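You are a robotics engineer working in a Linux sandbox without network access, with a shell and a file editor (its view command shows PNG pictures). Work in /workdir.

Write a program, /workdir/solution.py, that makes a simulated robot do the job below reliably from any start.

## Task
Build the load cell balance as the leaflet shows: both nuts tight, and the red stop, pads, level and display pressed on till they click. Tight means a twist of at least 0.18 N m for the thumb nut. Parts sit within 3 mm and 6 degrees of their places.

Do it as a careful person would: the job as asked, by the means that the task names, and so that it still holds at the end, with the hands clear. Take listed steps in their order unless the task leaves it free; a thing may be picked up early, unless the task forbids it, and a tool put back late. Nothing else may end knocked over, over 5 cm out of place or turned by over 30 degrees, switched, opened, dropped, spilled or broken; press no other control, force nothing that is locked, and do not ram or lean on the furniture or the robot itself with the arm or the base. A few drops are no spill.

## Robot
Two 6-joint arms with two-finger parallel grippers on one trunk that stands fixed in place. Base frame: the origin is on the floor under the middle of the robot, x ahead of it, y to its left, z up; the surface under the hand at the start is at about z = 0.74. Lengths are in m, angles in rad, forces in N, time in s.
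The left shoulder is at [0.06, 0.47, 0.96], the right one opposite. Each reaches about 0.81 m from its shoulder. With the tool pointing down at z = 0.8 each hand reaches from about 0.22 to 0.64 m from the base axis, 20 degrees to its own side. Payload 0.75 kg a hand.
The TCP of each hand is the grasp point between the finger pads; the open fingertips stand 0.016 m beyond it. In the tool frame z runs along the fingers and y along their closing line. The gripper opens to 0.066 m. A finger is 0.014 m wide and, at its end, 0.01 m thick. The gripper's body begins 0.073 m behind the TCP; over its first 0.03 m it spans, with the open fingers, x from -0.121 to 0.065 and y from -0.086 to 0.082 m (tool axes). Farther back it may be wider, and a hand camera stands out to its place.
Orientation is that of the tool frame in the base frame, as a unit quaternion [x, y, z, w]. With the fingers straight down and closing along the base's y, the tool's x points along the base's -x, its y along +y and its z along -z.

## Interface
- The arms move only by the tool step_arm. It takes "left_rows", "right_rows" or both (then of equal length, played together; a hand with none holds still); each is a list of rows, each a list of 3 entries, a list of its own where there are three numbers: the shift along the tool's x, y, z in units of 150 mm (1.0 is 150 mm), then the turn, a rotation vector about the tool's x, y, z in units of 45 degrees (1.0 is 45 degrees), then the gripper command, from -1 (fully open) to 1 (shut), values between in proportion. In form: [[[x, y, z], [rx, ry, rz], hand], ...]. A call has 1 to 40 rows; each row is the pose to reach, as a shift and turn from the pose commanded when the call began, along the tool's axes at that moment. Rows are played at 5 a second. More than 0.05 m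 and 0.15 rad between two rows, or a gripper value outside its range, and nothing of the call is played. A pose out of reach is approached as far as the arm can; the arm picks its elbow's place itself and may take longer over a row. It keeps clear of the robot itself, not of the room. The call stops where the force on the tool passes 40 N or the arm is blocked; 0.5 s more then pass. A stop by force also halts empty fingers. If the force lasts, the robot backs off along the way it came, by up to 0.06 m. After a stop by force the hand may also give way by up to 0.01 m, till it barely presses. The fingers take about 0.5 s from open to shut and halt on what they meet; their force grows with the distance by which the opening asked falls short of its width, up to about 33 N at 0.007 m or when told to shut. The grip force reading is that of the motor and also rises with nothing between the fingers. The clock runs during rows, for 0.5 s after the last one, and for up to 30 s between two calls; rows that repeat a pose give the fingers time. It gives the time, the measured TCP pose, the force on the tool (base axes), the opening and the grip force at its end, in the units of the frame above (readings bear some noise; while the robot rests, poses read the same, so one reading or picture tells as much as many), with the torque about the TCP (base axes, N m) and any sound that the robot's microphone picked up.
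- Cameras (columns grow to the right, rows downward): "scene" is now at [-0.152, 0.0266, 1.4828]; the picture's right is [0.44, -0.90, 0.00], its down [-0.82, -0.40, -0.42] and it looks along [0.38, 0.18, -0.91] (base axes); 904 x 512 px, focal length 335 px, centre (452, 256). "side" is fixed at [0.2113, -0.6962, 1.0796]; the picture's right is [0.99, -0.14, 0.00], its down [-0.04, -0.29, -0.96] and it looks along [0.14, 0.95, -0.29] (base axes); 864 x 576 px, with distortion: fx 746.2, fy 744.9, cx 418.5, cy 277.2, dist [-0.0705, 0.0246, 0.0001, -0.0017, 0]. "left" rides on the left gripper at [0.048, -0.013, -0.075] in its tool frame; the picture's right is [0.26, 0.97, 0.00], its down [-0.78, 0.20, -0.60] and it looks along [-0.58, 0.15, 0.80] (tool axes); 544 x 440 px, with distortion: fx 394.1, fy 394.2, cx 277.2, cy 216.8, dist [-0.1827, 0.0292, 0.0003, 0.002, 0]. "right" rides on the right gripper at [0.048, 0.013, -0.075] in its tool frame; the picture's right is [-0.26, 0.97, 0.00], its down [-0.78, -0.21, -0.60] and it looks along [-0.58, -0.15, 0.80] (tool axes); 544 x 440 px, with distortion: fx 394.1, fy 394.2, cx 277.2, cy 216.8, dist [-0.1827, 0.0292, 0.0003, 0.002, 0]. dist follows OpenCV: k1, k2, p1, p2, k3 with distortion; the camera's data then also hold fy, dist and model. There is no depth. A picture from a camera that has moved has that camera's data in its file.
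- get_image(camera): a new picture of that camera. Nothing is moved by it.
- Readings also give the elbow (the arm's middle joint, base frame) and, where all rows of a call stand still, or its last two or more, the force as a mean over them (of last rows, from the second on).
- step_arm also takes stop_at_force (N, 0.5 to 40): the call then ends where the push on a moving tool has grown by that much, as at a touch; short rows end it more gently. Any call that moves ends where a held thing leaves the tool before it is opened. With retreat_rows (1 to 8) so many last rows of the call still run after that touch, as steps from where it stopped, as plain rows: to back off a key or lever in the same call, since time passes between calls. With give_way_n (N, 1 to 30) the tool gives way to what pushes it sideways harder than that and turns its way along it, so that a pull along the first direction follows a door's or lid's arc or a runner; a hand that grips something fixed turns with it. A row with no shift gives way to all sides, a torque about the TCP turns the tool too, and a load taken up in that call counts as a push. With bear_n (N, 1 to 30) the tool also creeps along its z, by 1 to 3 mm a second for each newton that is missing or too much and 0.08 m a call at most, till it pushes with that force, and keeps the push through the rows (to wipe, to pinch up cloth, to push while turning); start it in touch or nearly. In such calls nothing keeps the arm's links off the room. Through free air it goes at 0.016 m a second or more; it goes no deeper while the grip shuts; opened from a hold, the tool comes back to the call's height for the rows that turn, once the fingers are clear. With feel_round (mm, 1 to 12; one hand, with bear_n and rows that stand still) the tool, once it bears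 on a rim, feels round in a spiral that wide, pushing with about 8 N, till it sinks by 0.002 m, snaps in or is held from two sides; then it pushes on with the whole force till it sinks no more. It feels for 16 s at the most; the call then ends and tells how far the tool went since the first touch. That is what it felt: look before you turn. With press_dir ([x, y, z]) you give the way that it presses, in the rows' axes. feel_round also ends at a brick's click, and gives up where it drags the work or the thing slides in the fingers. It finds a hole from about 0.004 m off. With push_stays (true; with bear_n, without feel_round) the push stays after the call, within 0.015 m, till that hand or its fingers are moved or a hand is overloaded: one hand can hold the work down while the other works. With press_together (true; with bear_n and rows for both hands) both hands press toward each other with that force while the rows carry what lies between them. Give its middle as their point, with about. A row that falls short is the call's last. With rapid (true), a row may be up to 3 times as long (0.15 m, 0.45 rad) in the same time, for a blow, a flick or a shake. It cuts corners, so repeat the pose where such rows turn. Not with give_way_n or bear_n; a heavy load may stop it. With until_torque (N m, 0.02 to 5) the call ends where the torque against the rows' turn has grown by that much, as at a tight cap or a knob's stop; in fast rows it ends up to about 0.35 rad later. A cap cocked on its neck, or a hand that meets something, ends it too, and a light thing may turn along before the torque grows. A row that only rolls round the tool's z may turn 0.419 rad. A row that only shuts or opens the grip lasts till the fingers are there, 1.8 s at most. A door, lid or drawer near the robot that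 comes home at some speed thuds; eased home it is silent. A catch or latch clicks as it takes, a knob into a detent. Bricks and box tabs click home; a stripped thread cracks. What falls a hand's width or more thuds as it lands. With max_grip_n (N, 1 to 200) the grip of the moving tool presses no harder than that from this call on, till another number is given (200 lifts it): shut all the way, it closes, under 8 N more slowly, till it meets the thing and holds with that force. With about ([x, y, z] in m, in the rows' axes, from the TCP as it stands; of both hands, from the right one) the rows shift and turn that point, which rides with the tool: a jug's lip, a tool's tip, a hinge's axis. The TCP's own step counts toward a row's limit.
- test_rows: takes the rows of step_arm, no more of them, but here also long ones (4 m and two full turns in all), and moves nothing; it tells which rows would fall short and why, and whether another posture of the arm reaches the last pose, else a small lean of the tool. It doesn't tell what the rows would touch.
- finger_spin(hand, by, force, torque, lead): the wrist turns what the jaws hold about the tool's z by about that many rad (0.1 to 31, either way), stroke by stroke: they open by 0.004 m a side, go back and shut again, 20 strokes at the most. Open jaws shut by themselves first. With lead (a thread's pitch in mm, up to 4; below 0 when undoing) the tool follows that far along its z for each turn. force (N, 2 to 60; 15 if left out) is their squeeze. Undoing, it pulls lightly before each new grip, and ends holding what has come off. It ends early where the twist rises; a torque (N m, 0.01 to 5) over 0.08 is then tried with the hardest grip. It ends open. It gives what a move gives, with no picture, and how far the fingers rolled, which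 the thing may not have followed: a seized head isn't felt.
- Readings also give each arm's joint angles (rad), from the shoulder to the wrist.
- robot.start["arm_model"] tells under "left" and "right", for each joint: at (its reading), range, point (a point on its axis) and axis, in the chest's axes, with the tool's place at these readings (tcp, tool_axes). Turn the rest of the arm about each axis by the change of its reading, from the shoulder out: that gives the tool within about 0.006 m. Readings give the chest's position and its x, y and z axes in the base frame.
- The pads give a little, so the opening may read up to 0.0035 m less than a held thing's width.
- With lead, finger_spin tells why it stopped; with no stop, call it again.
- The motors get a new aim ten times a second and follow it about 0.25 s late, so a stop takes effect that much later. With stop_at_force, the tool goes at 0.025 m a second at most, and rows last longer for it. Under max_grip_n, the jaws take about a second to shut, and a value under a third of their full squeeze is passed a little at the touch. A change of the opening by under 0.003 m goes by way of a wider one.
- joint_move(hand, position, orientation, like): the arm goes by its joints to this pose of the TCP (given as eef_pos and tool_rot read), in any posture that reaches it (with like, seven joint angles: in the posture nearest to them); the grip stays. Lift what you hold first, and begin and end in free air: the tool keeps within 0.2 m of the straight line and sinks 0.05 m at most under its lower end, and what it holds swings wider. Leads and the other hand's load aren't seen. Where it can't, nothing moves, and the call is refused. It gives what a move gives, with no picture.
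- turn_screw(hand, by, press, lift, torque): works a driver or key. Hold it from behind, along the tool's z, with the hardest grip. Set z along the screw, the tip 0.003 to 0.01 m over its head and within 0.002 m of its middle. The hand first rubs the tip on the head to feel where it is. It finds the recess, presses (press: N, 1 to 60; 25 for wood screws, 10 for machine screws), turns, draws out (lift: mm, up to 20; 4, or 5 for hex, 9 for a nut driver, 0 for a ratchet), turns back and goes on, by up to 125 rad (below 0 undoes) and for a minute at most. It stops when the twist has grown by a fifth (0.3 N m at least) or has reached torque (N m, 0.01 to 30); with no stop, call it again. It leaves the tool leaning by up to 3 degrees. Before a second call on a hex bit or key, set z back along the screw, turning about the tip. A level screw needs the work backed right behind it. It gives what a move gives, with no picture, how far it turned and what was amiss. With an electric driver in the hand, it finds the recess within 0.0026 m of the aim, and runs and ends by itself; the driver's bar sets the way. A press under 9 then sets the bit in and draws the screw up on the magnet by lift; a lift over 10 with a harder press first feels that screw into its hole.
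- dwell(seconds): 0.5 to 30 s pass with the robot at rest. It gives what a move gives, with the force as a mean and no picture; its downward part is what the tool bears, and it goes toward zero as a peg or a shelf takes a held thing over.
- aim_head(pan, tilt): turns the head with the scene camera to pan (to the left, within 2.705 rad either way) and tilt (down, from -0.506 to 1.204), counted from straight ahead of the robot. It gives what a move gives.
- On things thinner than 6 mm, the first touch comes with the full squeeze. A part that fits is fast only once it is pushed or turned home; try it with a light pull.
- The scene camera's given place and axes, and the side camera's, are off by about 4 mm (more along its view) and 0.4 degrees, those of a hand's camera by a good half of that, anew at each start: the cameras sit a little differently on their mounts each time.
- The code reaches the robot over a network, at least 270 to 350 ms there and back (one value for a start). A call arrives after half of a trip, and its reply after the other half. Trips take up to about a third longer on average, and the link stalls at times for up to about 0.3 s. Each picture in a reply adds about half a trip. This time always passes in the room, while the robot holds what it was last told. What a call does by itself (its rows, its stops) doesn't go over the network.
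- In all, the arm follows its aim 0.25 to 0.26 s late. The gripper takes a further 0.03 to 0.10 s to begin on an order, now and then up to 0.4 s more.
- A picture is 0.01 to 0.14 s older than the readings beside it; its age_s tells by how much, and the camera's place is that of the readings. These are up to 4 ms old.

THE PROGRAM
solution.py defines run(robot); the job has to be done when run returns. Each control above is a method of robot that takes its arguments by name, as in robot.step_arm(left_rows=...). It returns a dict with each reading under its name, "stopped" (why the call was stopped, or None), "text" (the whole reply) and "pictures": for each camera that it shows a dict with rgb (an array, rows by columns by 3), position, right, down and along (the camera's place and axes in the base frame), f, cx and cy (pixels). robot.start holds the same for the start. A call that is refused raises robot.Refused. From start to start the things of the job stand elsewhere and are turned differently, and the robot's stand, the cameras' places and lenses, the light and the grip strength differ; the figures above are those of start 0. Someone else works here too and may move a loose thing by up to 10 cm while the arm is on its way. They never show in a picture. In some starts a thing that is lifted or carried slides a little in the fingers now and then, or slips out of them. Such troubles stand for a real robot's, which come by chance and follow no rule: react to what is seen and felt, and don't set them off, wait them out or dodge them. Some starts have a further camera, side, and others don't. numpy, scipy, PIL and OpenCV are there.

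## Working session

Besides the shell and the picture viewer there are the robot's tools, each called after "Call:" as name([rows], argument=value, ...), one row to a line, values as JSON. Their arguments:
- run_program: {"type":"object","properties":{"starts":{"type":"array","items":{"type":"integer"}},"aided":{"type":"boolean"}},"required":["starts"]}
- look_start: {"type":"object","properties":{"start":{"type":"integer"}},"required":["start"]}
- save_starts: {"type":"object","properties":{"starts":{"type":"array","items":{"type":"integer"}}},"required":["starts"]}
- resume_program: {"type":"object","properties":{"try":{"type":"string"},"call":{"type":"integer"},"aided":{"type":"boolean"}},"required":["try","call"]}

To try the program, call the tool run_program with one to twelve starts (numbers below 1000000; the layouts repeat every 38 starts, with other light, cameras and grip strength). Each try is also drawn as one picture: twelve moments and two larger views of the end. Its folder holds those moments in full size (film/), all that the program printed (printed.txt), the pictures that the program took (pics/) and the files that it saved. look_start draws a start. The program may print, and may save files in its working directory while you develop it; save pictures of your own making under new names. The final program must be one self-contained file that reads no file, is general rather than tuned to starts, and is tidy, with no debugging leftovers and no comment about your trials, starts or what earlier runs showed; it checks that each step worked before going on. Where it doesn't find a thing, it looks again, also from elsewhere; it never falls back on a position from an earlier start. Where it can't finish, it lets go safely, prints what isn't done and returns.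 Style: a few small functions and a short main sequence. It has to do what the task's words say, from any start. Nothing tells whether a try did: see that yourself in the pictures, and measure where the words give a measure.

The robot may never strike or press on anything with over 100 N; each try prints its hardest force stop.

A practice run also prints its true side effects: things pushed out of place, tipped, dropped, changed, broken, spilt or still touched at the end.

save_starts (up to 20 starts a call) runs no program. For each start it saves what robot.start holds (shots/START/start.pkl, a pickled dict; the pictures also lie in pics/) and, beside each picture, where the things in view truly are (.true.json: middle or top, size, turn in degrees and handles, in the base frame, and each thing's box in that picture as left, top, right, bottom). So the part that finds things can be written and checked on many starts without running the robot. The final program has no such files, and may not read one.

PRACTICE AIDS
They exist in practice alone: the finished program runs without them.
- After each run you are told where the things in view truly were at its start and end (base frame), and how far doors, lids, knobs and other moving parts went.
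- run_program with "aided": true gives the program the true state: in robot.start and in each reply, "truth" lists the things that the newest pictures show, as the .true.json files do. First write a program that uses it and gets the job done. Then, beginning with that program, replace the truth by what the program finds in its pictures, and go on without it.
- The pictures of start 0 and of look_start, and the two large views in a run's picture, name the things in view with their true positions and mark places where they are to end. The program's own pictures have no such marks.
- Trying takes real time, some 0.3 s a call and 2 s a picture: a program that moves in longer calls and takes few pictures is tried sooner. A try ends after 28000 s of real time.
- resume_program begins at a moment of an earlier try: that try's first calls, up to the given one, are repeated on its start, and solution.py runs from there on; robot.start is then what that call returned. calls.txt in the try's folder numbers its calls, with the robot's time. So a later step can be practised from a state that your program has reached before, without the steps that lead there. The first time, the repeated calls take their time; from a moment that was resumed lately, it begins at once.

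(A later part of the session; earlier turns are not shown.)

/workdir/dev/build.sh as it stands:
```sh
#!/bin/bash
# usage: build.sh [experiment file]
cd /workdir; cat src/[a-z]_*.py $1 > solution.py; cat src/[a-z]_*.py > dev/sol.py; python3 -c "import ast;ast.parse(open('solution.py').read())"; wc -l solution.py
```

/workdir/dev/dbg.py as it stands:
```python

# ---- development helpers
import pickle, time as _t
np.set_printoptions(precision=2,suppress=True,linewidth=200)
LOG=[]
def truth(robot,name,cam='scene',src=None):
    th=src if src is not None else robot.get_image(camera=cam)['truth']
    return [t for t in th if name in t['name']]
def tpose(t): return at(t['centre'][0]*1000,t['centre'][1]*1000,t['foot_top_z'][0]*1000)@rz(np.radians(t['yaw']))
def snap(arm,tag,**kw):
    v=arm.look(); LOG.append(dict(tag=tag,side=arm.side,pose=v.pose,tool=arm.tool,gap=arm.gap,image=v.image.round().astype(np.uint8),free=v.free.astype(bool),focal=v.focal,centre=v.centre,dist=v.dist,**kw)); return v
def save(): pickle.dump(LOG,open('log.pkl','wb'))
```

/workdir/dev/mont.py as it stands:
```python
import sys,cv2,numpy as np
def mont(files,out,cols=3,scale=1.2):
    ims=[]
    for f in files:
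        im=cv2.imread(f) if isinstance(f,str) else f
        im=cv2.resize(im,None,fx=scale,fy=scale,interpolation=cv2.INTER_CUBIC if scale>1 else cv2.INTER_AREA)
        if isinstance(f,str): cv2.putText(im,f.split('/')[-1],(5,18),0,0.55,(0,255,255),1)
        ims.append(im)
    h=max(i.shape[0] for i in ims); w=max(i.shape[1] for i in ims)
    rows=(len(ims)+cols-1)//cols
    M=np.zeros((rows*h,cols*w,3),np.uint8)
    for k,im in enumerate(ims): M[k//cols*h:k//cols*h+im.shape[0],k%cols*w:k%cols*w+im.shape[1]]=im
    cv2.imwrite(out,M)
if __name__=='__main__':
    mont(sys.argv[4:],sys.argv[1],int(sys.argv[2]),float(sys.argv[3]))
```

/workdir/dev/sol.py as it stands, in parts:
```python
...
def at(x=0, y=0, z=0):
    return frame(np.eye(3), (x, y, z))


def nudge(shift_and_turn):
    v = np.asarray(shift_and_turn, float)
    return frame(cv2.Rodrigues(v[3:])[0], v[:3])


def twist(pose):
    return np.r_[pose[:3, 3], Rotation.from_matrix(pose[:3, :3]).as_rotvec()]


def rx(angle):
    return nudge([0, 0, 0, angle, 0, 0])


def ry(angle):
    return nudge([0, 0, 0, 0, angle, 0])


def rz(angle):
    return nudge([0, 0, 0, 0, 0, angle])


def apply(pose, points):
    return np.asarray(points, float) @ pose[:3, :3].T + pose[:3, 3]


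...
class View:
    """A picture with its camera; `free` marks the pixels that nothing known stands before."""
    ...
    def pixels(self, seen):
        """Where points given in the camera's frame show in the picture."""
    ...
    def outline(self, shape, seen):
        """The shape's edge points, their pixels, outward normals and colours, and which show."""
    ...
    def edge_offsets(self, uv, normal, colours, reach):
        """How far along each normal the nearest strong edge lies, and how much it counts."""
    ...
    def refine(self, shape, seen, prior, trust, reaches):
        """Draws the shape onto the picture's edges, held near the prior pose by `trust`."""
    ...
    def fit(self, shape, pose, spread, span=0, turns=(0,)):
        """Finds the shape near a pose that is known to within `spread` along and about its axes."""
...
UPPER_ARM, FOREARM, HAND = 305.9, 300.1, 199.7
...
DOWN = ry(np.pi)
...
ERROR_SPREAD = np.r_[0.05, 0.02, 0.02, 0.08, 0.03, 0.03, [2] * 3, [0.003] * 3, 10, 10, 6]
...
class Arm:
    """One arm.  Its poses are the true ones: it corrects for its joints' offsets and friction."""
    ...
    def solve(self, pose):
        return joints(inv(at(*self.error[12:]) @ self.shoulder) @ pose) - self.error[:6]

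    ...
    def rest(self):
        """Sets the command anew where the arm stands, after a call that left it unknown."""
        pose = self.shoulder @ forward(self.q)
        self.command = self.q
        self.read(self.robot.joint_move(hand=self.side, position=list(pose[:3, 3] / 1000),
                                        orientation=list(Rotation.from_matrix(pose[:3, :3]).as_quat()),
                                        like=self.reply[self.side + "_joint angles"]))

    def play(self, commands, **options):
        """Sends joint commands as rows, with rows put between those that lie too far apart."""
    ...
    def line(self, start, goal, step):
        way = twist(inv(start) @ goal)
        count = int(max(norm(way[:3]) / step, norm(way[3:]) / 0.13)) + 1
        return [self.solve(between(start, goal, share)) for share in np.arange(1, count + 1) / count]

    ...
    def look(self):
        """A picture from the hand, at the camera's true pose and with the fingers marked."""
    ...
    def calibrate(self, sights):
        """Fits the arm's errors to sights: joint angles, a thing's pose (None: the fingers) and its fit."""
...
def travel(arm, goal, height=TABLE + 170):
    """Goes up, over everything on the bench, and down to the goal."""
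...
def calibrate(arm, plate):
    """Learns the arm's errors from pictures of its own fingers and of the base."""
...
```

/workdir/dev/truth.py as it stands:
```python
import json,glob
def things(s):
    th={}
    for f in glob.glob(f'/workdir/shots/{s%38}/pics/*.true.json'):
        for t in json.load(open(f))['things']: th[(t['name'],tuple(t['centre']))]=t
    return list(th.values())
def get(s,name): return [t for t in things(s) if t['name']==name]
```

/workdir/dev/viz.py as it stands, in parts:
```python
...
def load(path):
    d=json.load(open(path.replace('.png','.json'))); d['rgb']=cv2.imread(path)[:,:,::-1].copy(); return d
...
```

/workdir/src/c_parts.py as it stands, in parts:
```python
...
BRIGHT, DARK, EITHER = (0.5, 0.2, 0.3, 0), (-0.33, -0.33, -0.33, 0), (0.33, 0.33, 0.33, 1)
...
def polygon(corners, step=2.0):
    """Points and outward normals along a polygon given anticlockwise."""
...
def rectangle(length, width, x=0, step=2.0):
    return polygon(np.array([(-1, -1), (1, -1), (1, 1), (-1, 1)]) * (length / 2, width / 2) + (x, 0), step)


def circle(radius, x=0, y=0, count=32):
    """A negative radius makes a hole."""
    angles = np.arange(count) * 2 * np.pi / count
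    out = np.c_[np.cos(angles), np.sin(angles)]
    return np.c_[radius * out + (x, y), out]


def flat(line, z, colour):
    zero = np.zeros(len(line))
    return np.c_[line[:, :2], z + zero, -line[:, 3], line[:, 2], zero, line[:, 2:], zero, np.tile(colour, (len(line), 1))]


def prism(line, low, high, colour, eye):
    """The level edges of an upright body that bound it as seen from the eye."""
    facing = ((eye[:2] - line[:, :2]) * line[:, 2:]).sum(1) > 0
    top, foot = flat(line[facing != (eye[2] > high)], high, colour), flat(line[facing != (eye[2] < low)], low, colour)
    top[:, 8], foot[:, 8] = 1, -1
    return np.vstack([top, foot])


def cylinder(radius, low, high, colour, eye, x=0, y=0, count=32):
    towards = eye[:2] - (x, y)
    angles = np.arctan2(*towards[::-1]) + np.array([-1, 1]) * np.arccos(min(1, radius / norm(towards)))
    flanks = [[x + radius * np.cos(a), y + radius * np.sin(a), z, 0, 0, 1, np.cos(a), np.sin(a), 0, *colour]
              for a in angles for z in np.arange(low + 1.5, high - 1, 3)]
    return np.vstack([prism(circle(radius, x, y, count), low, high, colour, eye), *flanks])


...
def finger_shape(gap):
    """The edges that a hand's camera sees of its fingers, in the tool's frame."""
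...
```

View /tmp/a.png

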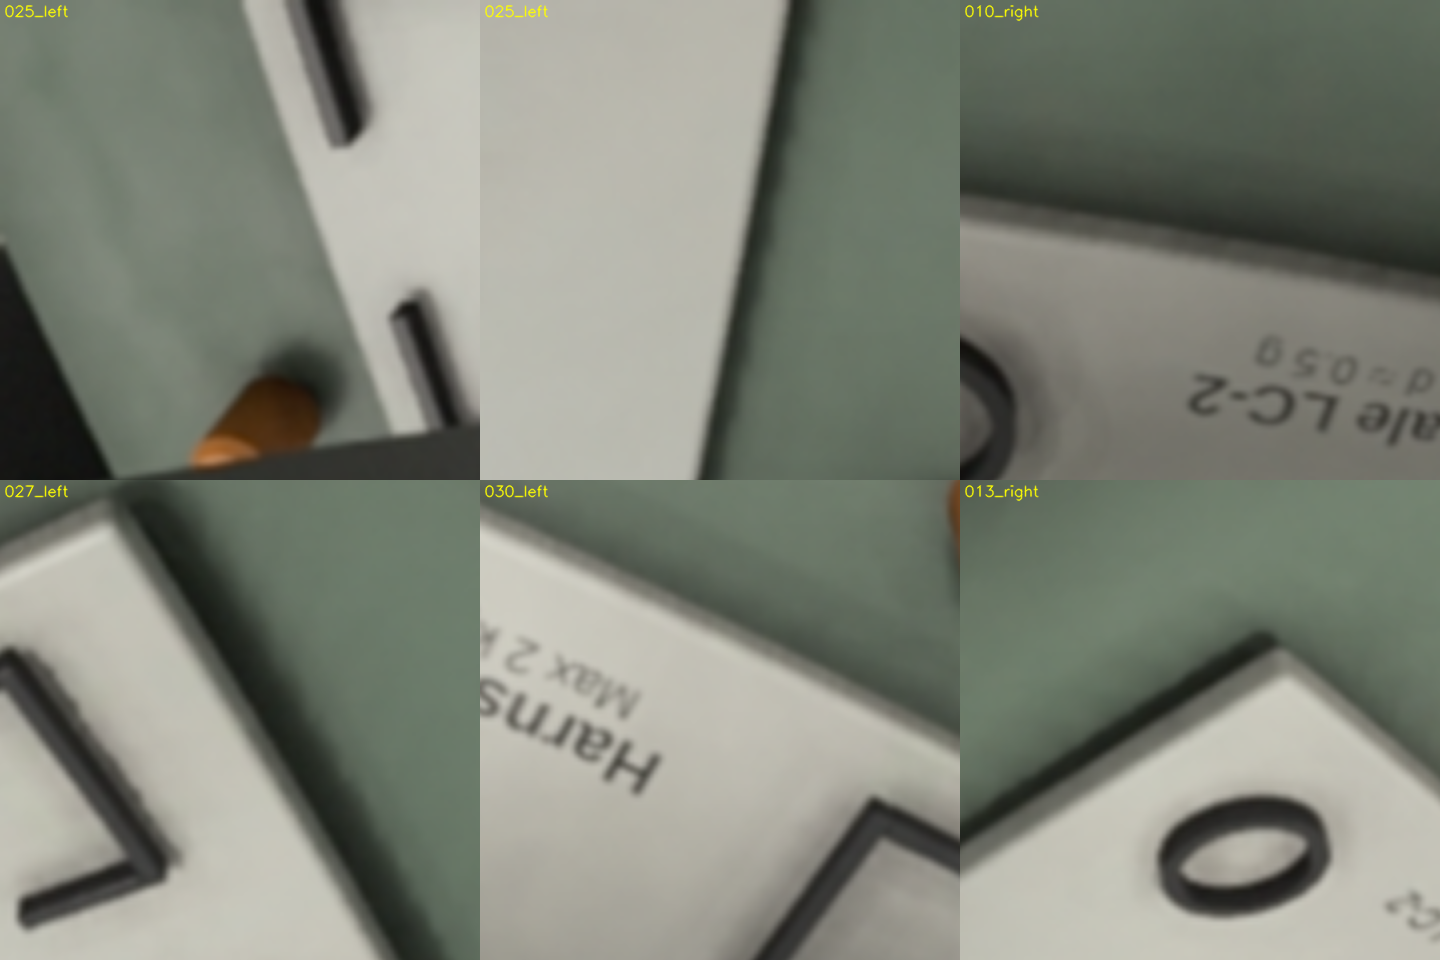

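View /tmp/b.png

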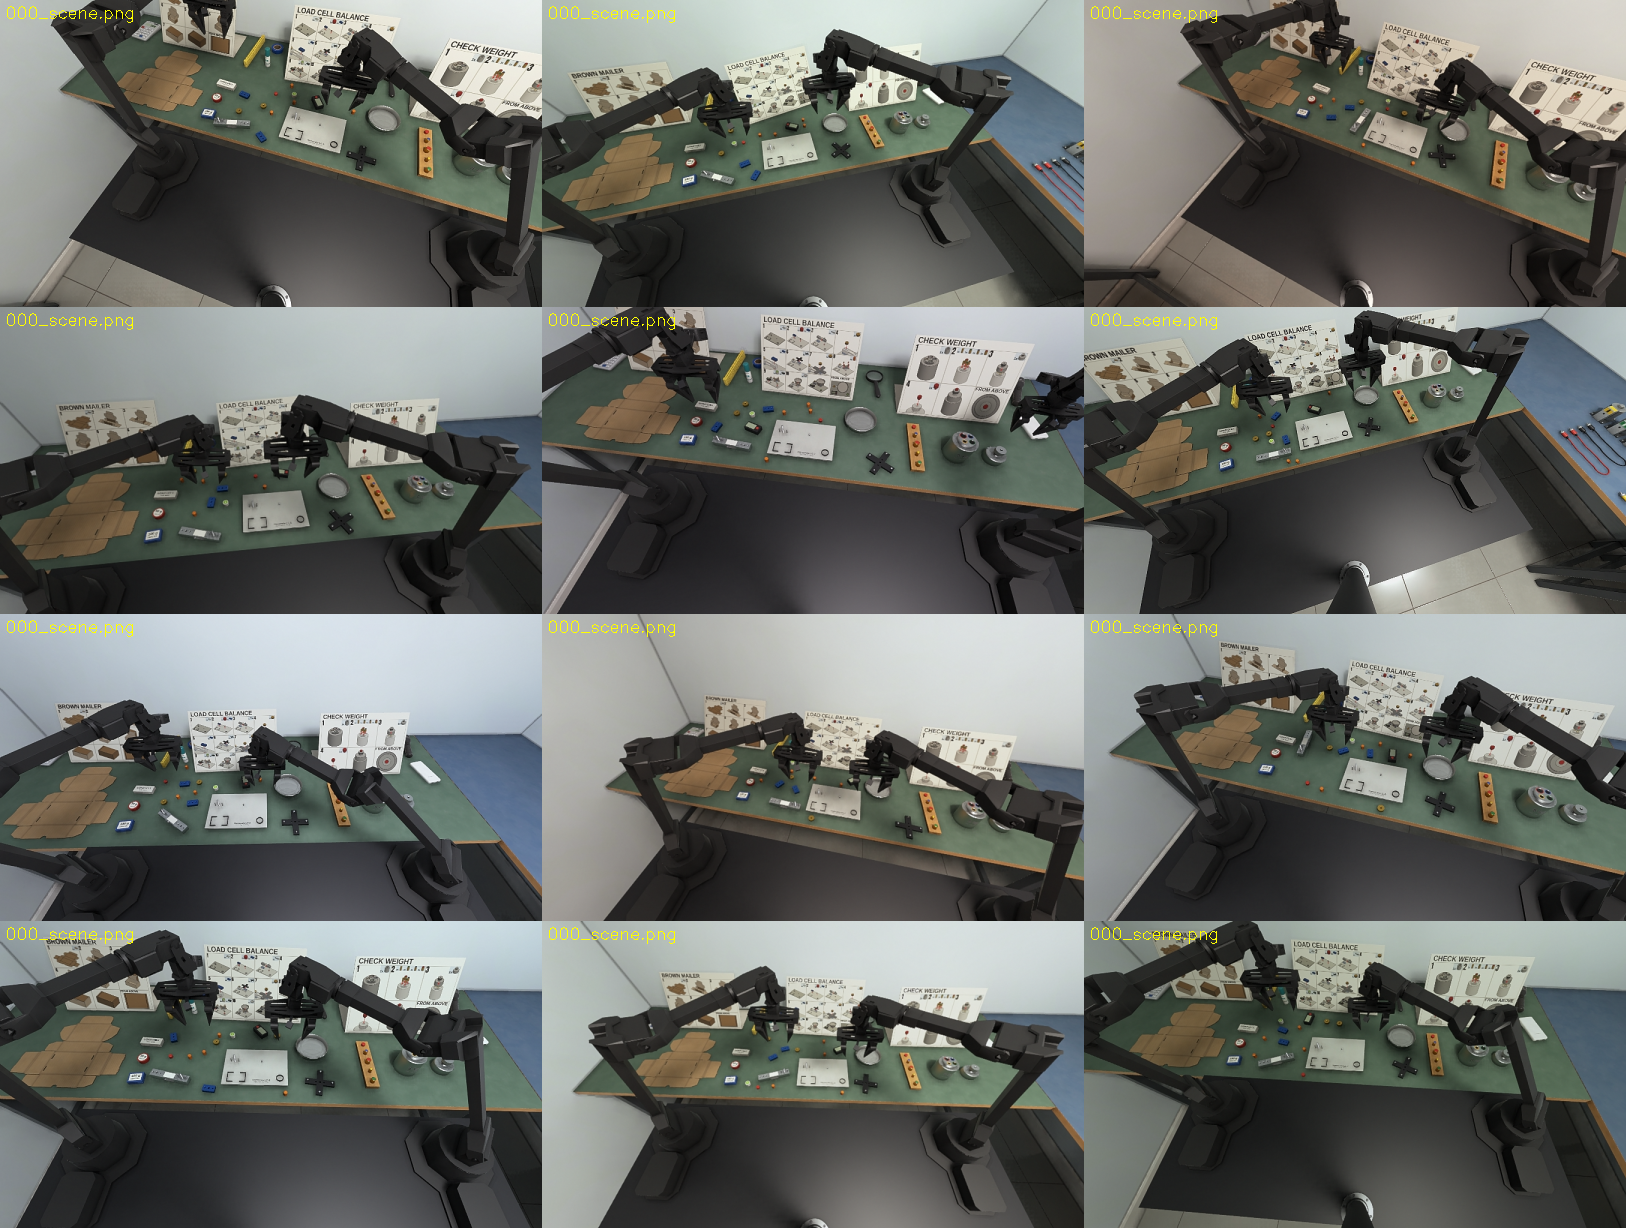

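```bash
cd /workdir; cat > dev/ba.py <<'E'
from viz import *
def ba(model,G,keys,items,spread,iters=4,prior=0.3,minshare=0.4,verbose=True):
    """items: list of [view,pose,prior pose]; refines G[keys]"""
    trust=np.diag(1/np.square(spread))
    for it in range(iters):
        A=np.eye(len(keys))*prior; b=np.zeros(len(keys)); Q=[]
        for e in items:
            v=e[0]; W=inv(v.pose); f=v.refine(model(G),W@e[1],W@e[2],trust,(5,3,2) if it<2 else (2,2)); e[1]=f.pose; Q.append(f.share)
            if f.share<minshare: continue
            seen=W@f.pose; P,uv,n,c,ok=v.outline(model(G),seen); off,st=v.edge_offsets(uv[ok],n[ok],c[ok],[4,3,2,2,2,2,2,2][it]); eye=inv(seen)[:3,3]
            cols=[]
            for k in keys:
                E=model({**G,k:G[k]+1e-4})(eye)
                cols.append(((v.pixels(apply(seen,E[ok,:3]))-uv[ok])*n[ok]).sum(1)/1e-4 if len(E)==len(P) else np.zeros(ok.sum()))
            Jg=np.array(cols).T; Jg[abs(Jg)>20]=0
            steps=np.diag([1e-2]*3+[1e-5]*3); J=np.array([((v.pixels(apply(seen@nudge(s),P[ok]))-uv[ok])*n[ok]).sum(1)/s.sum() for s in steps]).T
            w=st/(1+(off/[2.5,1.5,1,.7,.7,.7,.7,.7][it])**2)**2
            Hi=inv((J.T*w)@J+trust); C=(Jg.T*w)@J
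            A+=(Jg.T*w)@Jg-C@Hi@C.T; b+=(Jg.T*w)@off-C@Hi@((J.T*w)@off-trust@twist(inv(e[2])@e[1]))
        for k,x in zip(keys,np.linalg.solve(A,b)): G[k]+=x
    if verbose: print({k:round(float(G[k]),2) for k in keys},'\n sd',np.sqrt(np.diag(inv(A))).round(2),'\n share',np.round(Q,2))
    return G
E
cat > dev/ba_plate.py <<'E'
from ba import *
import glob
from truth import get
G=dict(px=84.4,py=124.15,zf=-0.5,zn=-0.5,bx=-53.6,by=70.4,bw=21.6,bl=35.6,bt=3.,bt2=3.,bh=4.3,bg=12.1,rx=-54.7,ry=-94.9,ro=14.45,ri=11.4,rh=5.,sx=22.4,sy=83.3,sr=3.,sh=41.,pd=15.,pr=2.,ph=19.,gx=22.4,gy=-22.9,gr=3.,gh=6.,bh2=4.3)
def pm(g):
    rim=rectangle(2*g['px'],2*g['py'],step=5.2)
    w,l,t,t2,gp=g['bw'],g['bl'],g['bt'],g['bt2'],g['bg']
    br=np.vstack([polygon(s*np.array([(w,gp),(w,l),(-w,l),(-w,gp),(-w+t,gp),(-w+t,l-t2),(w-t,l-t2),(w-t,gp)])+(g['bx'],g['by']),2.8) for s in (1,-1)])
    def m(eye):
        facing=((eye[:2]-rim[:,:2])*rim[:,2:]).sum(1)>0
        return np.vstack([flat(rim,np.where(facing,g['zn'],g['zf']),BRIGHT),prism(br,0,g['bh'],DARK,eye),prism(circle(g['ro'],g['rx'],g['ry']),0,g['rh'],DARK,eye),prism(circle(-g['ri'],g['rx'],g['ry']),0,g['rh'],DARK,eye),
          cylinder(g['sr'],0,g['sh'],DARK,eye,g['sx'],g['sy'],12),*[cylinder(g['pr'],0,g['ph'],DARK,eye,g['sx'],g['sy']+s*g['pd'],10) for s in (1,-1)],cylinder(g['gr'],0,g['gh'],DARK,eye,g['gx'],g['gy'],16)])
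    return m
def gather(start,runs):
    class R: start=None
    R.start=pickle.load(open(f'shots/{start%38}/start.pkl','rb'))
    t=get(start,'balance base')[0]; plate=at(t['centre'][0]*1000,t['centre'][1]*1000,755); out=[]
    for s in ('right','left'):
        A=Arm(R,s); sights=[]
        files=[f for r in runs for f in sorted(glob.glob(f'runs/{r}_*/pics/*_{s}.png'))[1:]]
        for i,fn in enumerate(files):
            class Gm:
                def get_image(camera): return {'pictures':{s:load(fn)}}
            A.robot=Gm; view=A.look()
            f=view.fit(pm(G), plate, [25] * 3 + [0.1] * 3, 60, (-0.06, 0, 0.06)) if i<4 else view.fit(pm(G),plate,[3]*3+[.02]*3,12)
            if f.share>0.6 and f.hits>130:
                out.append([view,f.pose,plate,start,s,A.q.copy(),A.mount,fn])
                if i<5:
                    v2=View(load(fn)); v2.pose=view.pose
                    for ff,pose,floor in ((f,plate,[.3]*3+[.002]*3),(v2.fit(finger_shape(A.gap), A.tool, ERROR_SPREAD[6:12], 24), None, [0.3] * 3 + [0.001] * 3)):
                        sights.append((A.q, pose, inv(view.pose) @ ff.pose, np.linalg.cholesky(inv(inv(ff.sharpness + 1e-4 * np.eye(6)) + np.diag(np.square(floor)))).T))
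                    A.calibrate(sights)
        FING[start,s]=[x for x in sights if x[1] is None]; print(start,s,len(files),len(out))
    return out
if __name__=='__main__':
    FING={}
    items=gather(14,['006'])+gather(0,['008','005'])
    keys=[k for k in G if k not in ('px','bh2')]
    ba(pm,G,keys,items,[5]*3+[.03]*3,5)
    D=[]
    for e in items:
        v=e[0]; f=v.refine(pm(G),inv(v.pose)@e[1],inv(v.pose)@e[2],np.diag(1/np.square([5]*3+[.03]*3)),(2,2)); D.append((e[3],e[4],e[5],e[6],e[2],inv(v.pose)@f.pose,f.sharpness,e[7]))
    pickle.dump((G,D,FING),open('dev/ba_plate.pkl','wb'))
E
time dev/py dev/ba_plate.py
cat > dev/an3.py <<'E'
from viz import *
G,D,FING=pickle.load(open('dev/ba_plate.pkl','rb'))
for key in FING:
    S=[d for d in D if d[:2]==key]; sh=at(60,470 if key[1]=='left' else -470,960); mount=S[0][3]
    W=[np.linalg.cholesky(inv(inv(d[6]+1e-4*np.eye(6))+np.diag(np.square([.2]*3+[.001]*3)))).T for d in S]
    sig=np.r_[ERROR_SPREAD,.01,.01,.01,3,3,3,.03,.03,.03]
    for name,use in (('plain',[15]),('+tilt',[15,16,17]),('+links',[15,18,19,20]),('+sag',[15,21,22,23]),('noshift',[15,18,19,20,21,22,23])):
        m=np.zeros(24); m[:15]=1; m[use]=1
        if name=='noshift': m[12:15]=0
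        def f(x,raw=False):
            e=x*m; r=[]; M=nudge(e[6:12])@mount
            for d,w in zip(S,W):
                q=d[2]+e[:6]; q=q+np.r_[0,e[21]*np.sin(q[1]),e[22]*np.sin(q[1]+q[2]),0,e[23]*np.sin(q[1]+q[2]+q[4]),0]
                T=at(*e[12:15])@sh@rx(e[16])@ry(e[17])@rz(q[0])@ry(q[1])@at(z=UPPER_ARM+e[18])@ry(q[2])@at(z=FOREARM+e[19])@rz(q[3])@ry(q[4])@rz(q[5])@at(z=HAND+e[20])
                seen=d[5].copy(); seen[:3,3]*=1+e[15]; t=twist(inv(T@M@seen)@d[4]); r.append(t*[1,1,1,1e3,1e3,1e3] if raw else w@t)
            if raw: return np.array(r)
            return np.concatenate(r+[x/sig]+[w@twist(inv(M@seen)) for q,_,seen,w in FING[key]])
        s=least_squares(f,np.zeros(24),x_scale=sig,loss='soft_l1',f_scale=2); x=s.x*m
        print(key,len(S),name,round(s.cost,1),(x*np.r_[[1e3]*6,[1]*3,[1e3]*3,[1]*3,[1e3]*3,[1]*3,[1e3]*3]).round(1),'\n     rms',np.sqrt(np.median(f(s.x,True)**2,0)/.455).round(2))
E
time dev/py dev/an3.py
```

```text
14 right 29 18
14 left 29 38
0 right 18 5
0 left 48 17
{'py': 124.24, 'zf': -1.11, 'zn': -1.25, 'bx': -53.53, 'by': 69.98, 'bw': 21.51, 'bl': 35.46, 'bt': 2.98, 'bt2': 2.95, 'bh': 4.11, 'bg': 12.03, 'rx': -54.6, 'ry': -94.46, 'ro': 14.43, 'ri': 11.34, 'rh': 4.59, 'sx': 22.06, 'sy': 82.8, 'sr': 2.99, 'sh': 40.24, 'pd': 14.95, 'pr': 1.93, 'ph': 19.01, 'gx': 22.11, 'gy': -22.81, 'gr': 3.05, 'gh': 5.63} 
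 sd [0.05 0.08 0.13 0.03 0.06 0.03 0.04 0.04 0.05 0.08 0.05 0.04 0.07 0.03 0.03 0.1  0.05 0.06 0.03 0.18 0.03 0.02 0.15 0.06 0.06 0.03 0.14] 
 share [0.86 0.91 0.91 0.91 0.8  0.78 0.83 0.86 0.85 0.86 0.69 0.86 0.81 0.84 0.79 0.78 0.88 0.83 0.84 0.86 0.85 0.8  0.7  0.81 0.84 0.8  0.8  0.82 0.88 0.8  0.85 0.83 0.78 0.78 0.8  0.8  0.78 0.81 0.87 0.92 0.85 0.81 0.83
 0.8  0.82 0.91 0.88 0.79 0.74 0.74 0.78 0.84 0.9  0.86 0.94]
(14, 'right') 18 plain 32.8 [ 17.6   6.6   0.6 -56.6   8.1 -14.2  -1.3   0.9  -2.6   1.9  -3.1  -3.4   1.5   2.7   1.6   1.2   0.    0.    0.    0.    0.    0.    0.    0. ] 
     rms [0.27 0.19 0.23 1.1  1.01 0.67]
(14, 'right') 18 +tilt 23.0 [ 17.2   4.9   0.1 -53.8   7.9 -14.8  -1.3   1.   -2.6   1.4  -2.9  -3.6   1.2   2.6   1.9   1.6  -4.   -2.7   0.    0.    0.    0.    0.    0. ] 
     rms [0.2  0.15 0.16 1.68 1.35 0.57]
(14, 'right') 18 +links 24.9 [ 16.8   8.2  -2.5 -56.5   9.6 -15.1  -1.4   0.9  -2.5   1.9  -3.2  -3.3   3.6   6.5  -1.4  -5.4   0.    0.   -2.7  -2.2  -2.9   0.    0.    0. ] 
     rms [0.22 0.11 0.21 1.01 0.7  0.62]
(14, 'right') 18 +sag 27.1 [ 18.    5.7  -5.3 -56.8   9.5 -13.8  -1.3   0.9  -2.5   1.8  -3.   -3.4   1.6   2.5   1.    0.4   0.    0.   -0.   -0.    0.    0.6   4.6   6.5] 
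     rms [0.24 0.16 0.27 1.52 1.26 0.71]
(14, 'right') 18 noshift 30.3 [ 17.7   3.   -5.6 -56.9  10.9 -14.2  -1.2   1.   -2.5   1.7  -2.6  -3.4  -0.    0.   -0.    5.2  -0.    0.    1.4   1.9  -0.7   2.1   4.7   4. ] 
     rms [0.22 0.19 0.25 1.75 1.06 0.71]
(14, 'left') 20 plain 36.1 [ 29.6   1.3  -0.9 -85.   -3.2   4.   -2.2  -0.6   1.1   1.3  -0.5  -1.3  -1.1   4.1   1.5   3.3   0.    0.    0.    0.    0.    0.    0.    0. ] 
     rms [0.18 0.24 0.19 1.07 2.44 0.49]
(14, 'left') 20 +tilt 20.0 [ 30.4   1.6  -0.7 -88.8  -2.1   5.7  -2.2  -0.6   1.1   1.6   0.1  -1.2  -1.4   3.8   0.6   3.3   1.5  -5.8   0.    0.    0.    0.    0.    0. ] 
     rms [0.14 0.08 0.22 0.69 0.91 0.73]
(14, 'left') 20 +links 35.3 [ 29.5   0.9  -0.5 -85.1  -3.2   4.   -2.3  -0.6   1.1   1.2  -0.7  -1.4   0.2   2.3   0.9  -0.2  -0.   -0.   -1.1  -1.3  -0.2   0.    0.    0. ] 
     rms [0.16 0.25 0.21 1.19 2.24 0.49]
(14, 'left') 20 +sag 33.3 [ 29.2  -5.2   7.6 -84.6  -0.7   3.2  -2.1  -0.6   1.1   1.4  -0.3  -1.3  -0.8   3.8   0.2   4.2  -0.    0.    0.    0.    0.    4.4  -8.2  -0.7] 
     rms [0.25 0.14 0.13 1.12 2.06 0.57]
(14, 'left') 20 noshift 36.1 [ 32.2  -1.3   6.8 -84.7  -0.5   6.1  -2.3  -0.5   1.1   1.1  -0.5  -1.4  -0.    0.    0.   -2.3  -0.    0.   -2.   -2.6  -0.    2.5 -10.2   1.8] 
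     rms [0.27 0.27 0.16 0.8  1.78 0.63]
(0, 'right') 5 plain 19.0 [  3.    8.   -2.6 -18.5  -6.4 -28.9   1.2   1.3  -0.4   5.5   2.    4.2  -2.    1.    1.   -0.9   0.    0.    0.    0.    0.    0.    0.    0. ] 
     rms [0.16 0.29 0.4  1.01 5.28 0.77]
(0, 'right') 5 +tilt 5.1 [  5.9   3.9  -2.5 -17.2  -5.5 -22.5   1.3   1.3  -0.4   1.3   1.    2.   -1.3   0.7   0.9  -0.4  -7.3  -6.    0.    0.    0.    0.    0.    0. ] 
     rms [0.21 0.19 0.37 0.76 1.43 0.16]
(0, 'right') 5 +links 18.4 [  2.9   8.4  -3.7 -18.5  -5.8 -28.9   1.2   1.3  -0.4   5.5   2.2   4.2  -2.3   0.6  -0.5   2.4   0.   -0.    0.3  -0.   -1.9   0.    0.    0. ] 
     rms [0.21 0.16 0.44 0.9  5.31 0.69]
(0, 'right') 5 +sag 18.7 [  3.   10.8  -5.6 -18.5  -7.9 -28.9   1.2   1.3  -0.4   5.5   1.7   4.2  -2.3   0.6   1.6  -0.1   0.    0.    0.    0.    0.   -1.8   2.4   2.2] 
     rms [0.12 0.27 0.37 0.5  4.86 1.15]
(0, 'right') 5 noshift 19.7 [  7.1  10.7  -6.6 -19.3  -7.6 -24.9   1.2   1.4  -0.4   5.8   1.7   4.4   0.   -0.   -0.    1.3  -0.    0.    0.2  -0.5  -1.7  -2.    3.6   2.8] 
     rms [0.2  0.22 0.36 0.36 4.99 0.62]
(0, 'left') 12 plain 29.3 [ -9.7   0.9  -0.5  28.3 -64.7   1.7   1.5   0.4  -3.1   0.3  -3.2   0.6 -12.1  -0.4   1.2   3.1   0.    0.    0.    0.    0.    0.    0.    0. ] 
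     rms [0.18 0.26 0.25 0.66 1.59 0.54]
(0, 'left') 12 +tilt 26.8 [-10.5   2.1  -0.2  29.3 -65.2   0.6   1.5   0.4  -3.1  -0.   -3.3   0.4 -11.7  -0.1   1.3   3.   -2.    0.7   0.    0.    0.    0.    0.    0. ] 
     rms [0.11 0.25 0.24 0.99 1.03 0.51]
(0, 'left') 12 +links 25.9 [ -9.2   1.3  -0.8  28.2 -64.7   2.3   1.3   0.4  -3.1   0.3  -3.5   0.6  -9.2  -3.6  -0.2  -5.1   0.    0.   -2.8  -2.9  -0.8   0.    0.    0. ] 
     rms [0.21 0.22 0.21 0.76 1.61 0.53]
(0, 'left') 12 +sag 28.1 [ -9.7  -1.7   0.   28.4 -65.1   1.6   1.4   0.4  -3.1   0.5  -3.2   0.7 -11.7  -0.9   0.8   2.1   0.    0.   -0.   -0.    0.    1.3   2.1   0.3] 
     rms [0.21 0.26 0.19 0.39 1.38 0.55]
(0, 'left') 12 noshift 104.3 [-30.2  -3.1  17.8  28.9 -71.6 -17.5   1.   -0.3  -3.1  -0.3  -3.7  -0.   -0.   -0.    0.   -8.8  -0.    0.   -3.8  -4.3  -1.1   0.6  -9.1  -8.2] 
     rms [0.32 0.59 0.18 1.79 2.15 1.55]
real	1m24.564s
user	1m23.677s
sys	0m0.667s

real	1m12.917s
user	1m12.548s
sys	0m0.216s
```

```bash
cd /workdir; cat > dev/x2.py <<'E'
def run(robot):
    L=Arm(robot,'left'); L.rest(); travel(L,at(400,200,870)@DOWN); D=[]
    def rec(tag): D.append((tag,L.command.copy(),L.q.copy(),L.reply['left_contact_force'],L.reply['left_joint angles']))
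    st=np.array([.7,3,2,1.2,1.5,1.2])/1000; c=L.command.copy()
    for sg,n in ((1,12),(-1,24),(1,24)):
        for k in range(n): c=c+sg*st; L.play([c]); rec('step')
    # ramps of several speeds within one call
    c0=c.copy()
    for rows in (3,6,12,24,6,12,3):
        for sg in (-1,1):
            c1=c+sg*st*22; L.play([*np.linspace(c,c1,rows+1)[1:],c1]); c=c1; rec('ramp%d %d'%(rows,sg))
            L.play([c]*3); rec('  hold')
    pickle.dump(D,open('fr.pkl','wb'))
    for d in D[60:]: print(d[0],(d[1]-d[2])*1000)
E
cat dev/dbg.py dev/x2.py > /tmp/x.py; dev/build.sh /tmp/x.py
```

```text
473 solution.py
```

Call:
run_program(starts=[0,5], aided=true)

```text
start 0: the program ran to its end; ended at 129 s after 90 calls; force stops 0; side effects: none; picture: runs/009_start0/film.png
truly, at the start (base frame, m): blue spacer middle [0.371, 0.468, 0.746], turned -43.0 degrees; bar load cell middle [0.371, 0.355, 0.765], turned 5.0 degrees; blue spacer middle [0.506, 0.344, 0.746], turned -120.0 degrees; pan carrier middle [0.309, -0.108, 0.748], turned 179.0 degrees; round pan middle [0.525, -0.159, 0.753], turned -180.0 degrees; overload stop middle [0.266, 0.397, 0.746], turned -37.0 degrees; thumb nut middle [0.4, 0.29, 0.747], turned -66.0 degrees; thumb nut middle [0.503, 0.285, 0.747], turned 69.0 degrees; bubble level middle [0.547, 0.193, 0.748], turned -132.0 degrees; display module middle [0.497, 0.113, 0.751], turned 96.0 degrees; pan pad middle [0.253, 0.162, 0.749], turned -105.0 degrees; pan pad middle [0.33, 0.404, 0.749], turned 79.0 degrees; pan pad middle [0.481, -0.068, 0.749], turned -135.0 degrees; pan pad middle [0.52, -0.034, 0.749], turned 103.0 degrees; balance base middle [0.365, 0.13, 0.768], turned -90.0 degrees; yellow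 tipped slug middle [0.35, -0.31, 0.76], turned 0.0 degrees
truly, at the end (base frame, m): blue spacer middle [0.371, 0.468, 0.746], turned -43.0 degrees; bar load cell middle [0.371, 0.355, 0.765], turned 5.0 degrees; blue spacer middle [0.506, 0.344, 0.746], turned -120.0 degrees; pan carrier middle [0.309, -0.108, 0.748], turned 179.0 degrees; round pan middle [0.525, -0.159, 0.753], turned -180.0 degrees; overload stop middle [0.266, 0.397, 0.746], turned -37.0 degrees; thumb nut middle [0.4, 0.29, 0.747], turned -66.0 degrees; thumb nut middle [0.503, 0.285, 0.747], turned 69.0 degrees; bubble level middle [0.547, 0.193, 0.748], turned -132.0 degrees; display module middle [0.497, 0.113, 0.751], turned 96.0 degrees; pan pad middle [0.253, 0.162, 0.749], turned -105.0 degrees; pan pad middle [0.33, 0.404, 0.749], turned 79.0 degrees; pan pad middle [0.481, -0.068, 0.749], turned -135.0 degrees; pan pad middle [0.52, -0.034, 0.749], turned 103.0 degrees; balance base middle [0.365, 0.13, 0.768], turned -90.0 degrees; balance leaflet middle [0.731, 0.156, 0.873], turned -89.0 degrees
ramp3 -1 [ -2.75 -37.46 -15.34  -2.89  -2.74  -0.8 ]
  hold [ -2.03 -37.35 -13.58  -4.35  -3.04   0.66]
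ramp3 1 [ 4.09 -4.04 -2.41  1.58  7.64  4.13]
  hold [ 3.08 -4.57 -3.2   2.88  7.41  2.45]
ramp6 -1 [ -1.52 -41.01 -10.6    0.01  -7.     3.02]
  hold [ -1.54 -39.29 -10.39   0.34  -6.12   2.84]
ramp6 1 [ 3.91 -2.28 -1.96 -0.21  4.19  4.85]
  hold [ 2.43 -2.93 -2.26  2.44  2.02  2.01]
ramp12 -1 [ -1.23 -41.23 -11.73  -3.22  -5.35   2.9 ]
  hold [ -0.78 -39.74 -12.29  -2.88  -3.47   3.17]
ramp12 1 [ 4.15 -0.82 -6.89 -0.2   7.66  5.12]
  hold [ 3.32 -1.51 -7.4   1.12  7.31  3.61]
ramp24 -1 [  0.96 -41.3  -10.06  -4.67  -5.4    3.82]
  hold [  0.65 -40.03  -9.1   -4.35  -4.81   3.36]
ramp24 1 [ 3.89  0.71 -5.21 -1.35  8.84  3.44]
  hold [ 4.43  0.57 -7.17 -1.58  8.12  6.11]
ramp6 -1 [ -0.92 -40.52 -11.44   1.47  -8.19   2.9 ]
  hold [ -0.94 -38.8  -11.22   1.79  -7.31   2.73]
ramp6 1 [ 3.18 -1.42 -3.04 -0.28  4.42  4.17]
  hold [ 1.99 -1.96 -4.22  0.99  4.58  2.33]
ramp12 -1 [ -3.7  -38.81 -15.07   1.8   -3.53  -2.09]
  hold [ -1.71 -37.3  -13.73   2.14  -3.53  -0.25]
ramp12 1 [ 3.6  -3.1  -3.97  2.34  3.9  -0.76]
  hold [ 3.34 -2.53 -5.75  2.31  5.12 -1.  ]
ramp3 -1 [ -0.2  -37.22 -12.67  -1.11  -4.35   0.89]
  hold [ -0.22 -35.84 -12.67  -0.78  -2.93   0.7 ]
ramp3 1 [ 3.49  1.55 -4.67  2.01  7.12  5.29]
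  hold [ 3.96  1.44 -6.17  0.17  7.5   4.73]

start 5: the program ran to its end; ended at 130 s after 90 calls; force stops 0; side effects: none; picture: runs/009_start5/film.png
truly, at the start (base frame, m): blue spacer middle [0.619, 0.302, 0.746], turned 37.0 degrees; bar load cell middle [0.32, 0.325, 0.765], turned -123.0 degrees; blue spacer middle [0.496, 0.229, 0.746], turned -35.0 degrees; pan carrier middle [0.366, -0.19, 0.748], turned 172.0 degrees; round pan middle [0.537, -0.249, 0.753], turned 160.0 degrees; overload stop middle [0.533, 0.308, 0.746], turned -27.0 degrees; thumb nut middle [0.624, 0.114, 0.747], turned 50.0 degrees; thumb nut middle [0.405, 0.29, 0.747], turned -8.0 degrees; bubble level middle [0.555, 0.021, 0.748], turned -14.0 degrees; display module middle [0.556, -0.056, 0.751], turned 15.0 degrees; pan pad middle [0.447, 0.43, 0.749], turned 39.0 degrees; pan pad middle [0.628, -0.035, 0.749], turned -25.0 degrees; pan pad middle [0.471, -0.129, 0.749], turned -27.0 degrees; pan pad middle [0.573, 0.129, 0.749], turned 49.0 degrees; balance base middle [0.415, 0.03, 0.768], turned -90.0 degrees; green tipped slug middle [0.355, -0.41, 0.76], turned 0.0 degrees
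truly, at the end (base frame, m): blue spacer middle [0.619, 0.302, 0.746], turned 37.0 degrees; bar load cell middle [0.32, 0.325, 0.765], turned -123.0 degrees; blue spacer middle [0.496, 0.229, 0.746], turned -35.0 degrees; pan carrier middle [0.366, -0.19, 0.748], turned 172.0 degrees; round pan middle [0.537, -0.249, 0.753], turned 160.0 degrees; overload stop middle [0.533, 0.308, 0.746], turned -27.0 degrees; thumb nut middle [0.624, 0.114, 0.747], turned 50.0 degrees; thumb nut middle [0.405, 0.29, 0.747], turned -8.0 degrees; bubble level middle [0.555, 0.021, 0.748], turned -14.0 degrees; display module middle [0.556, -0.056, 0.751], turned 15.0 degrees; pan pad middle [0.447, 0.43, 0.749], turned 39.0 degrees; pan pad middle [0.628, -0.035, 0.749], turned -25.0 degrees; pan pad middle [0.471, -0.129, 0.749], turned -27.0 degrees; pan pad middle [0.573, 0.129, 0.749], turned 49.0 degrees; balance base middle [0.415, 0.03, 0.768], turned -90.0 degrees; blue weight case middle [0.35, 0.48, 0.748], turned -84.0 degrees
ramp3 -1 [ -0.45 -47.32  -6.07  -4.8   -5.35   1.46]
  hold [  0.13 -45.44  -6.9   -5.9   -2.03   0.58]
ramp3 1 [-0.98 -7.98  3.34  5.36  7.91 -7.74]
  hold [-1.11 -9.18  3.22  4.93  6.43 -7.64]
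ramp6 -1 [ -2.24 -42.24 -11.13  -3.03  -4.11  -1.22]
  hold [ -2.05 -41.76 -10.4   -2.67  -2.53  -1.22]
ramp6 1 [ 3.6  -4.67 -0.91  1.04  7.89  3.08]
  hold [ 3.32 -5.72 -0.49  0.62  5.72  3.02]
ramp12 -1 [ -1.69 -40.8  -13.18   0.2   -3.83  -6.29]
  hold [ -0.94 -40.59 -10.44  -1.24  -5.22  -4.81]
ramp12 1 [ 2.61 -8.81  5.19  2.85  7.16  3.15]
  hold [ 1.43 -9.18  4.11  4.12  7.04  1.32]
ramp24 -1 [ -3.35 -39.13 -12.5    0.57  -3.36  -2.12]
  hold [ -3.16 -37.99 -11.32   0.93  -2.87  -2.11]
ramp24 1 [ 2.66 -4.99  0.95 -0.34  7.92  4.85]
  hold [ 2.52 -5.83  1.   -0.75  5.91  4.91]
ramp6 -1 [ -2.49 -40.28 -16.35  -3.02  -0.86  -1.49]
  hold [ -1.41 -40.02 -13.7   -2.66  -0.96  -0.58]
ramp6 1 [ 2.79 -5.24 -0.17 -0.43 -0.65 -1.04]
  hold [ 2.2  -5.63 -2.29 -0.52  1.88 -1.54]
ramp12 -1 [ -2.98 -39.33 -11.79   0.56  -3.89  -5.75]
  hold [ -2.48 -38.97 -11.23   0.93  -2.    -5.43]
ramp12 1 [ 2.82 -0.45 -0.31  3.29  7.09  3.1 ]
  hold [ 2.58 -3.18  0.12  1.07  5.37  4.02]
ramp3 -1 [ -2.24 -40.93 -14.51  -3.38  -4.86  -1.05]
  hold [ -2.42 -39.92 -14.26  -3.02  -3.31  -1.41]
ramp3 1 [ 1.66 -7.28  0.2   3.84  6.23  3.7 ]
  hold [ 1.21 -8.95 -0.02  4.78  3.76  2.76]
```

```bash
cd /workdir; ls -ld --time-style=full-iso runs/009*/* runs/010*/* | head -20; python3 -c "import matplotlib" ; cat > /tmp/t.py <<'E'
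from viz import *
import glob
ims=[]
for f in sorted(glob.glob('runs/0[01][09]_*/fr.pkl')):
    D=pickle.load(open(f,'rb'))[:60]; C=np.array([d[1] for d in D])*1000; Q=np.array([d[2] for d in D])*1000
    for j in range(6):
        im=np.full((400,400,3),255,np.uint8); lo=min(C[:,j].min(),Q[:,j].min()); hi=max(C[:,j].max(),Q[:,j].max()); s=380/(hi-lo)
        P=np.c_[10+(C[:,j]-lo)*s,390-(Q[:,j]-lo)*s].astype(np.int32); cv2.line(im,(10,390),(390,10),(200,200,200)); cv2.polylines(im,[P],False,(0,0,255)); [cv2.circle(im,tuple(map(int,p)),2,(0,0,0),-1) for p in P]
        cv2.putText(im,'j%d range %.0f'%(j+1,hi-lo),(5,20),0,.6,(0,0,0)); ims.append(im)
mont(ims,'/tmp/a.png',6,0.7)
E
dev/py /tmp/t.py
```

```text
-rw-r--r-- 1 agent agent    1709 1970-01-01 00:00:00.000000000 +0000 runs/009_start0/calls.txt
drwxr-xr-x 2 agent agent    4096 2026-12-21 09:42:59.375145825 +0000 runs/009_start0/film
-rw-r--r-- 1 agent agent 1226267 1970-01-01 00:00:00.000000000 +0000 runs/009_start0/film.png
-rw-r--r-- 1 agent agent   23090 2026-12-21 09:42:49.727145493 +0000 runs/009_start0/fr.pkl
drwxr-xr-x 2 agent agent    4096 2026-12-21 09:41:04.683811686 +0000 runs/009_start0/pics
-rw-r--r-- 1 agent agent    1371 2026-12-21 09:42:49.735145493 +0000 runs/009_start0/printed.txt
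-rw-r--r-- 1 agent agent   22802 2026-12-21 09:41:02.410039521 +0000 runs/009_start0/solution.py
-rw-r--r-- 1 agent agent    1710 1970-01-01 00:00:00.000000000 +0000 runs/009_start5/calls.txt
drwxr-xr-x 2 agent agent    4096 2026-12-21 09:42:58.367145790 +0000 runs/009_start5/film
-rw-r--r-- 1 agent agent 1173503 1970-01-01 00:00:00.000000000 +0000 runs/009_start5/film.png
-rw-r--r-- 1 agent agent   23090 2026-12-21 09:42:48.585559996 +0000 runs/009_start5/fr.pkl
drwxr-xr-x 2 agent agent    4096 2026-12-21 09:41:04.755141875 +0000 runs/009_start5/pics
-rw-r--r-- 1 agent agent    1371 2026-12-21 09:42:48.587145453 +0000 runs/009_start5/printed.txt
-rw-r--r-- 1 agent agent   22802 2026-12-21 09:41:02.629932041 +0000 runs/009_start5/solution.pyls: cannot access 'runs/010*/*': No such file or directory
Traceback (most recent call last):
  File "<string>", line 1, in <module>
    import matplotlib
ModuleNotFoundError: No module named 'matplotlib'
```

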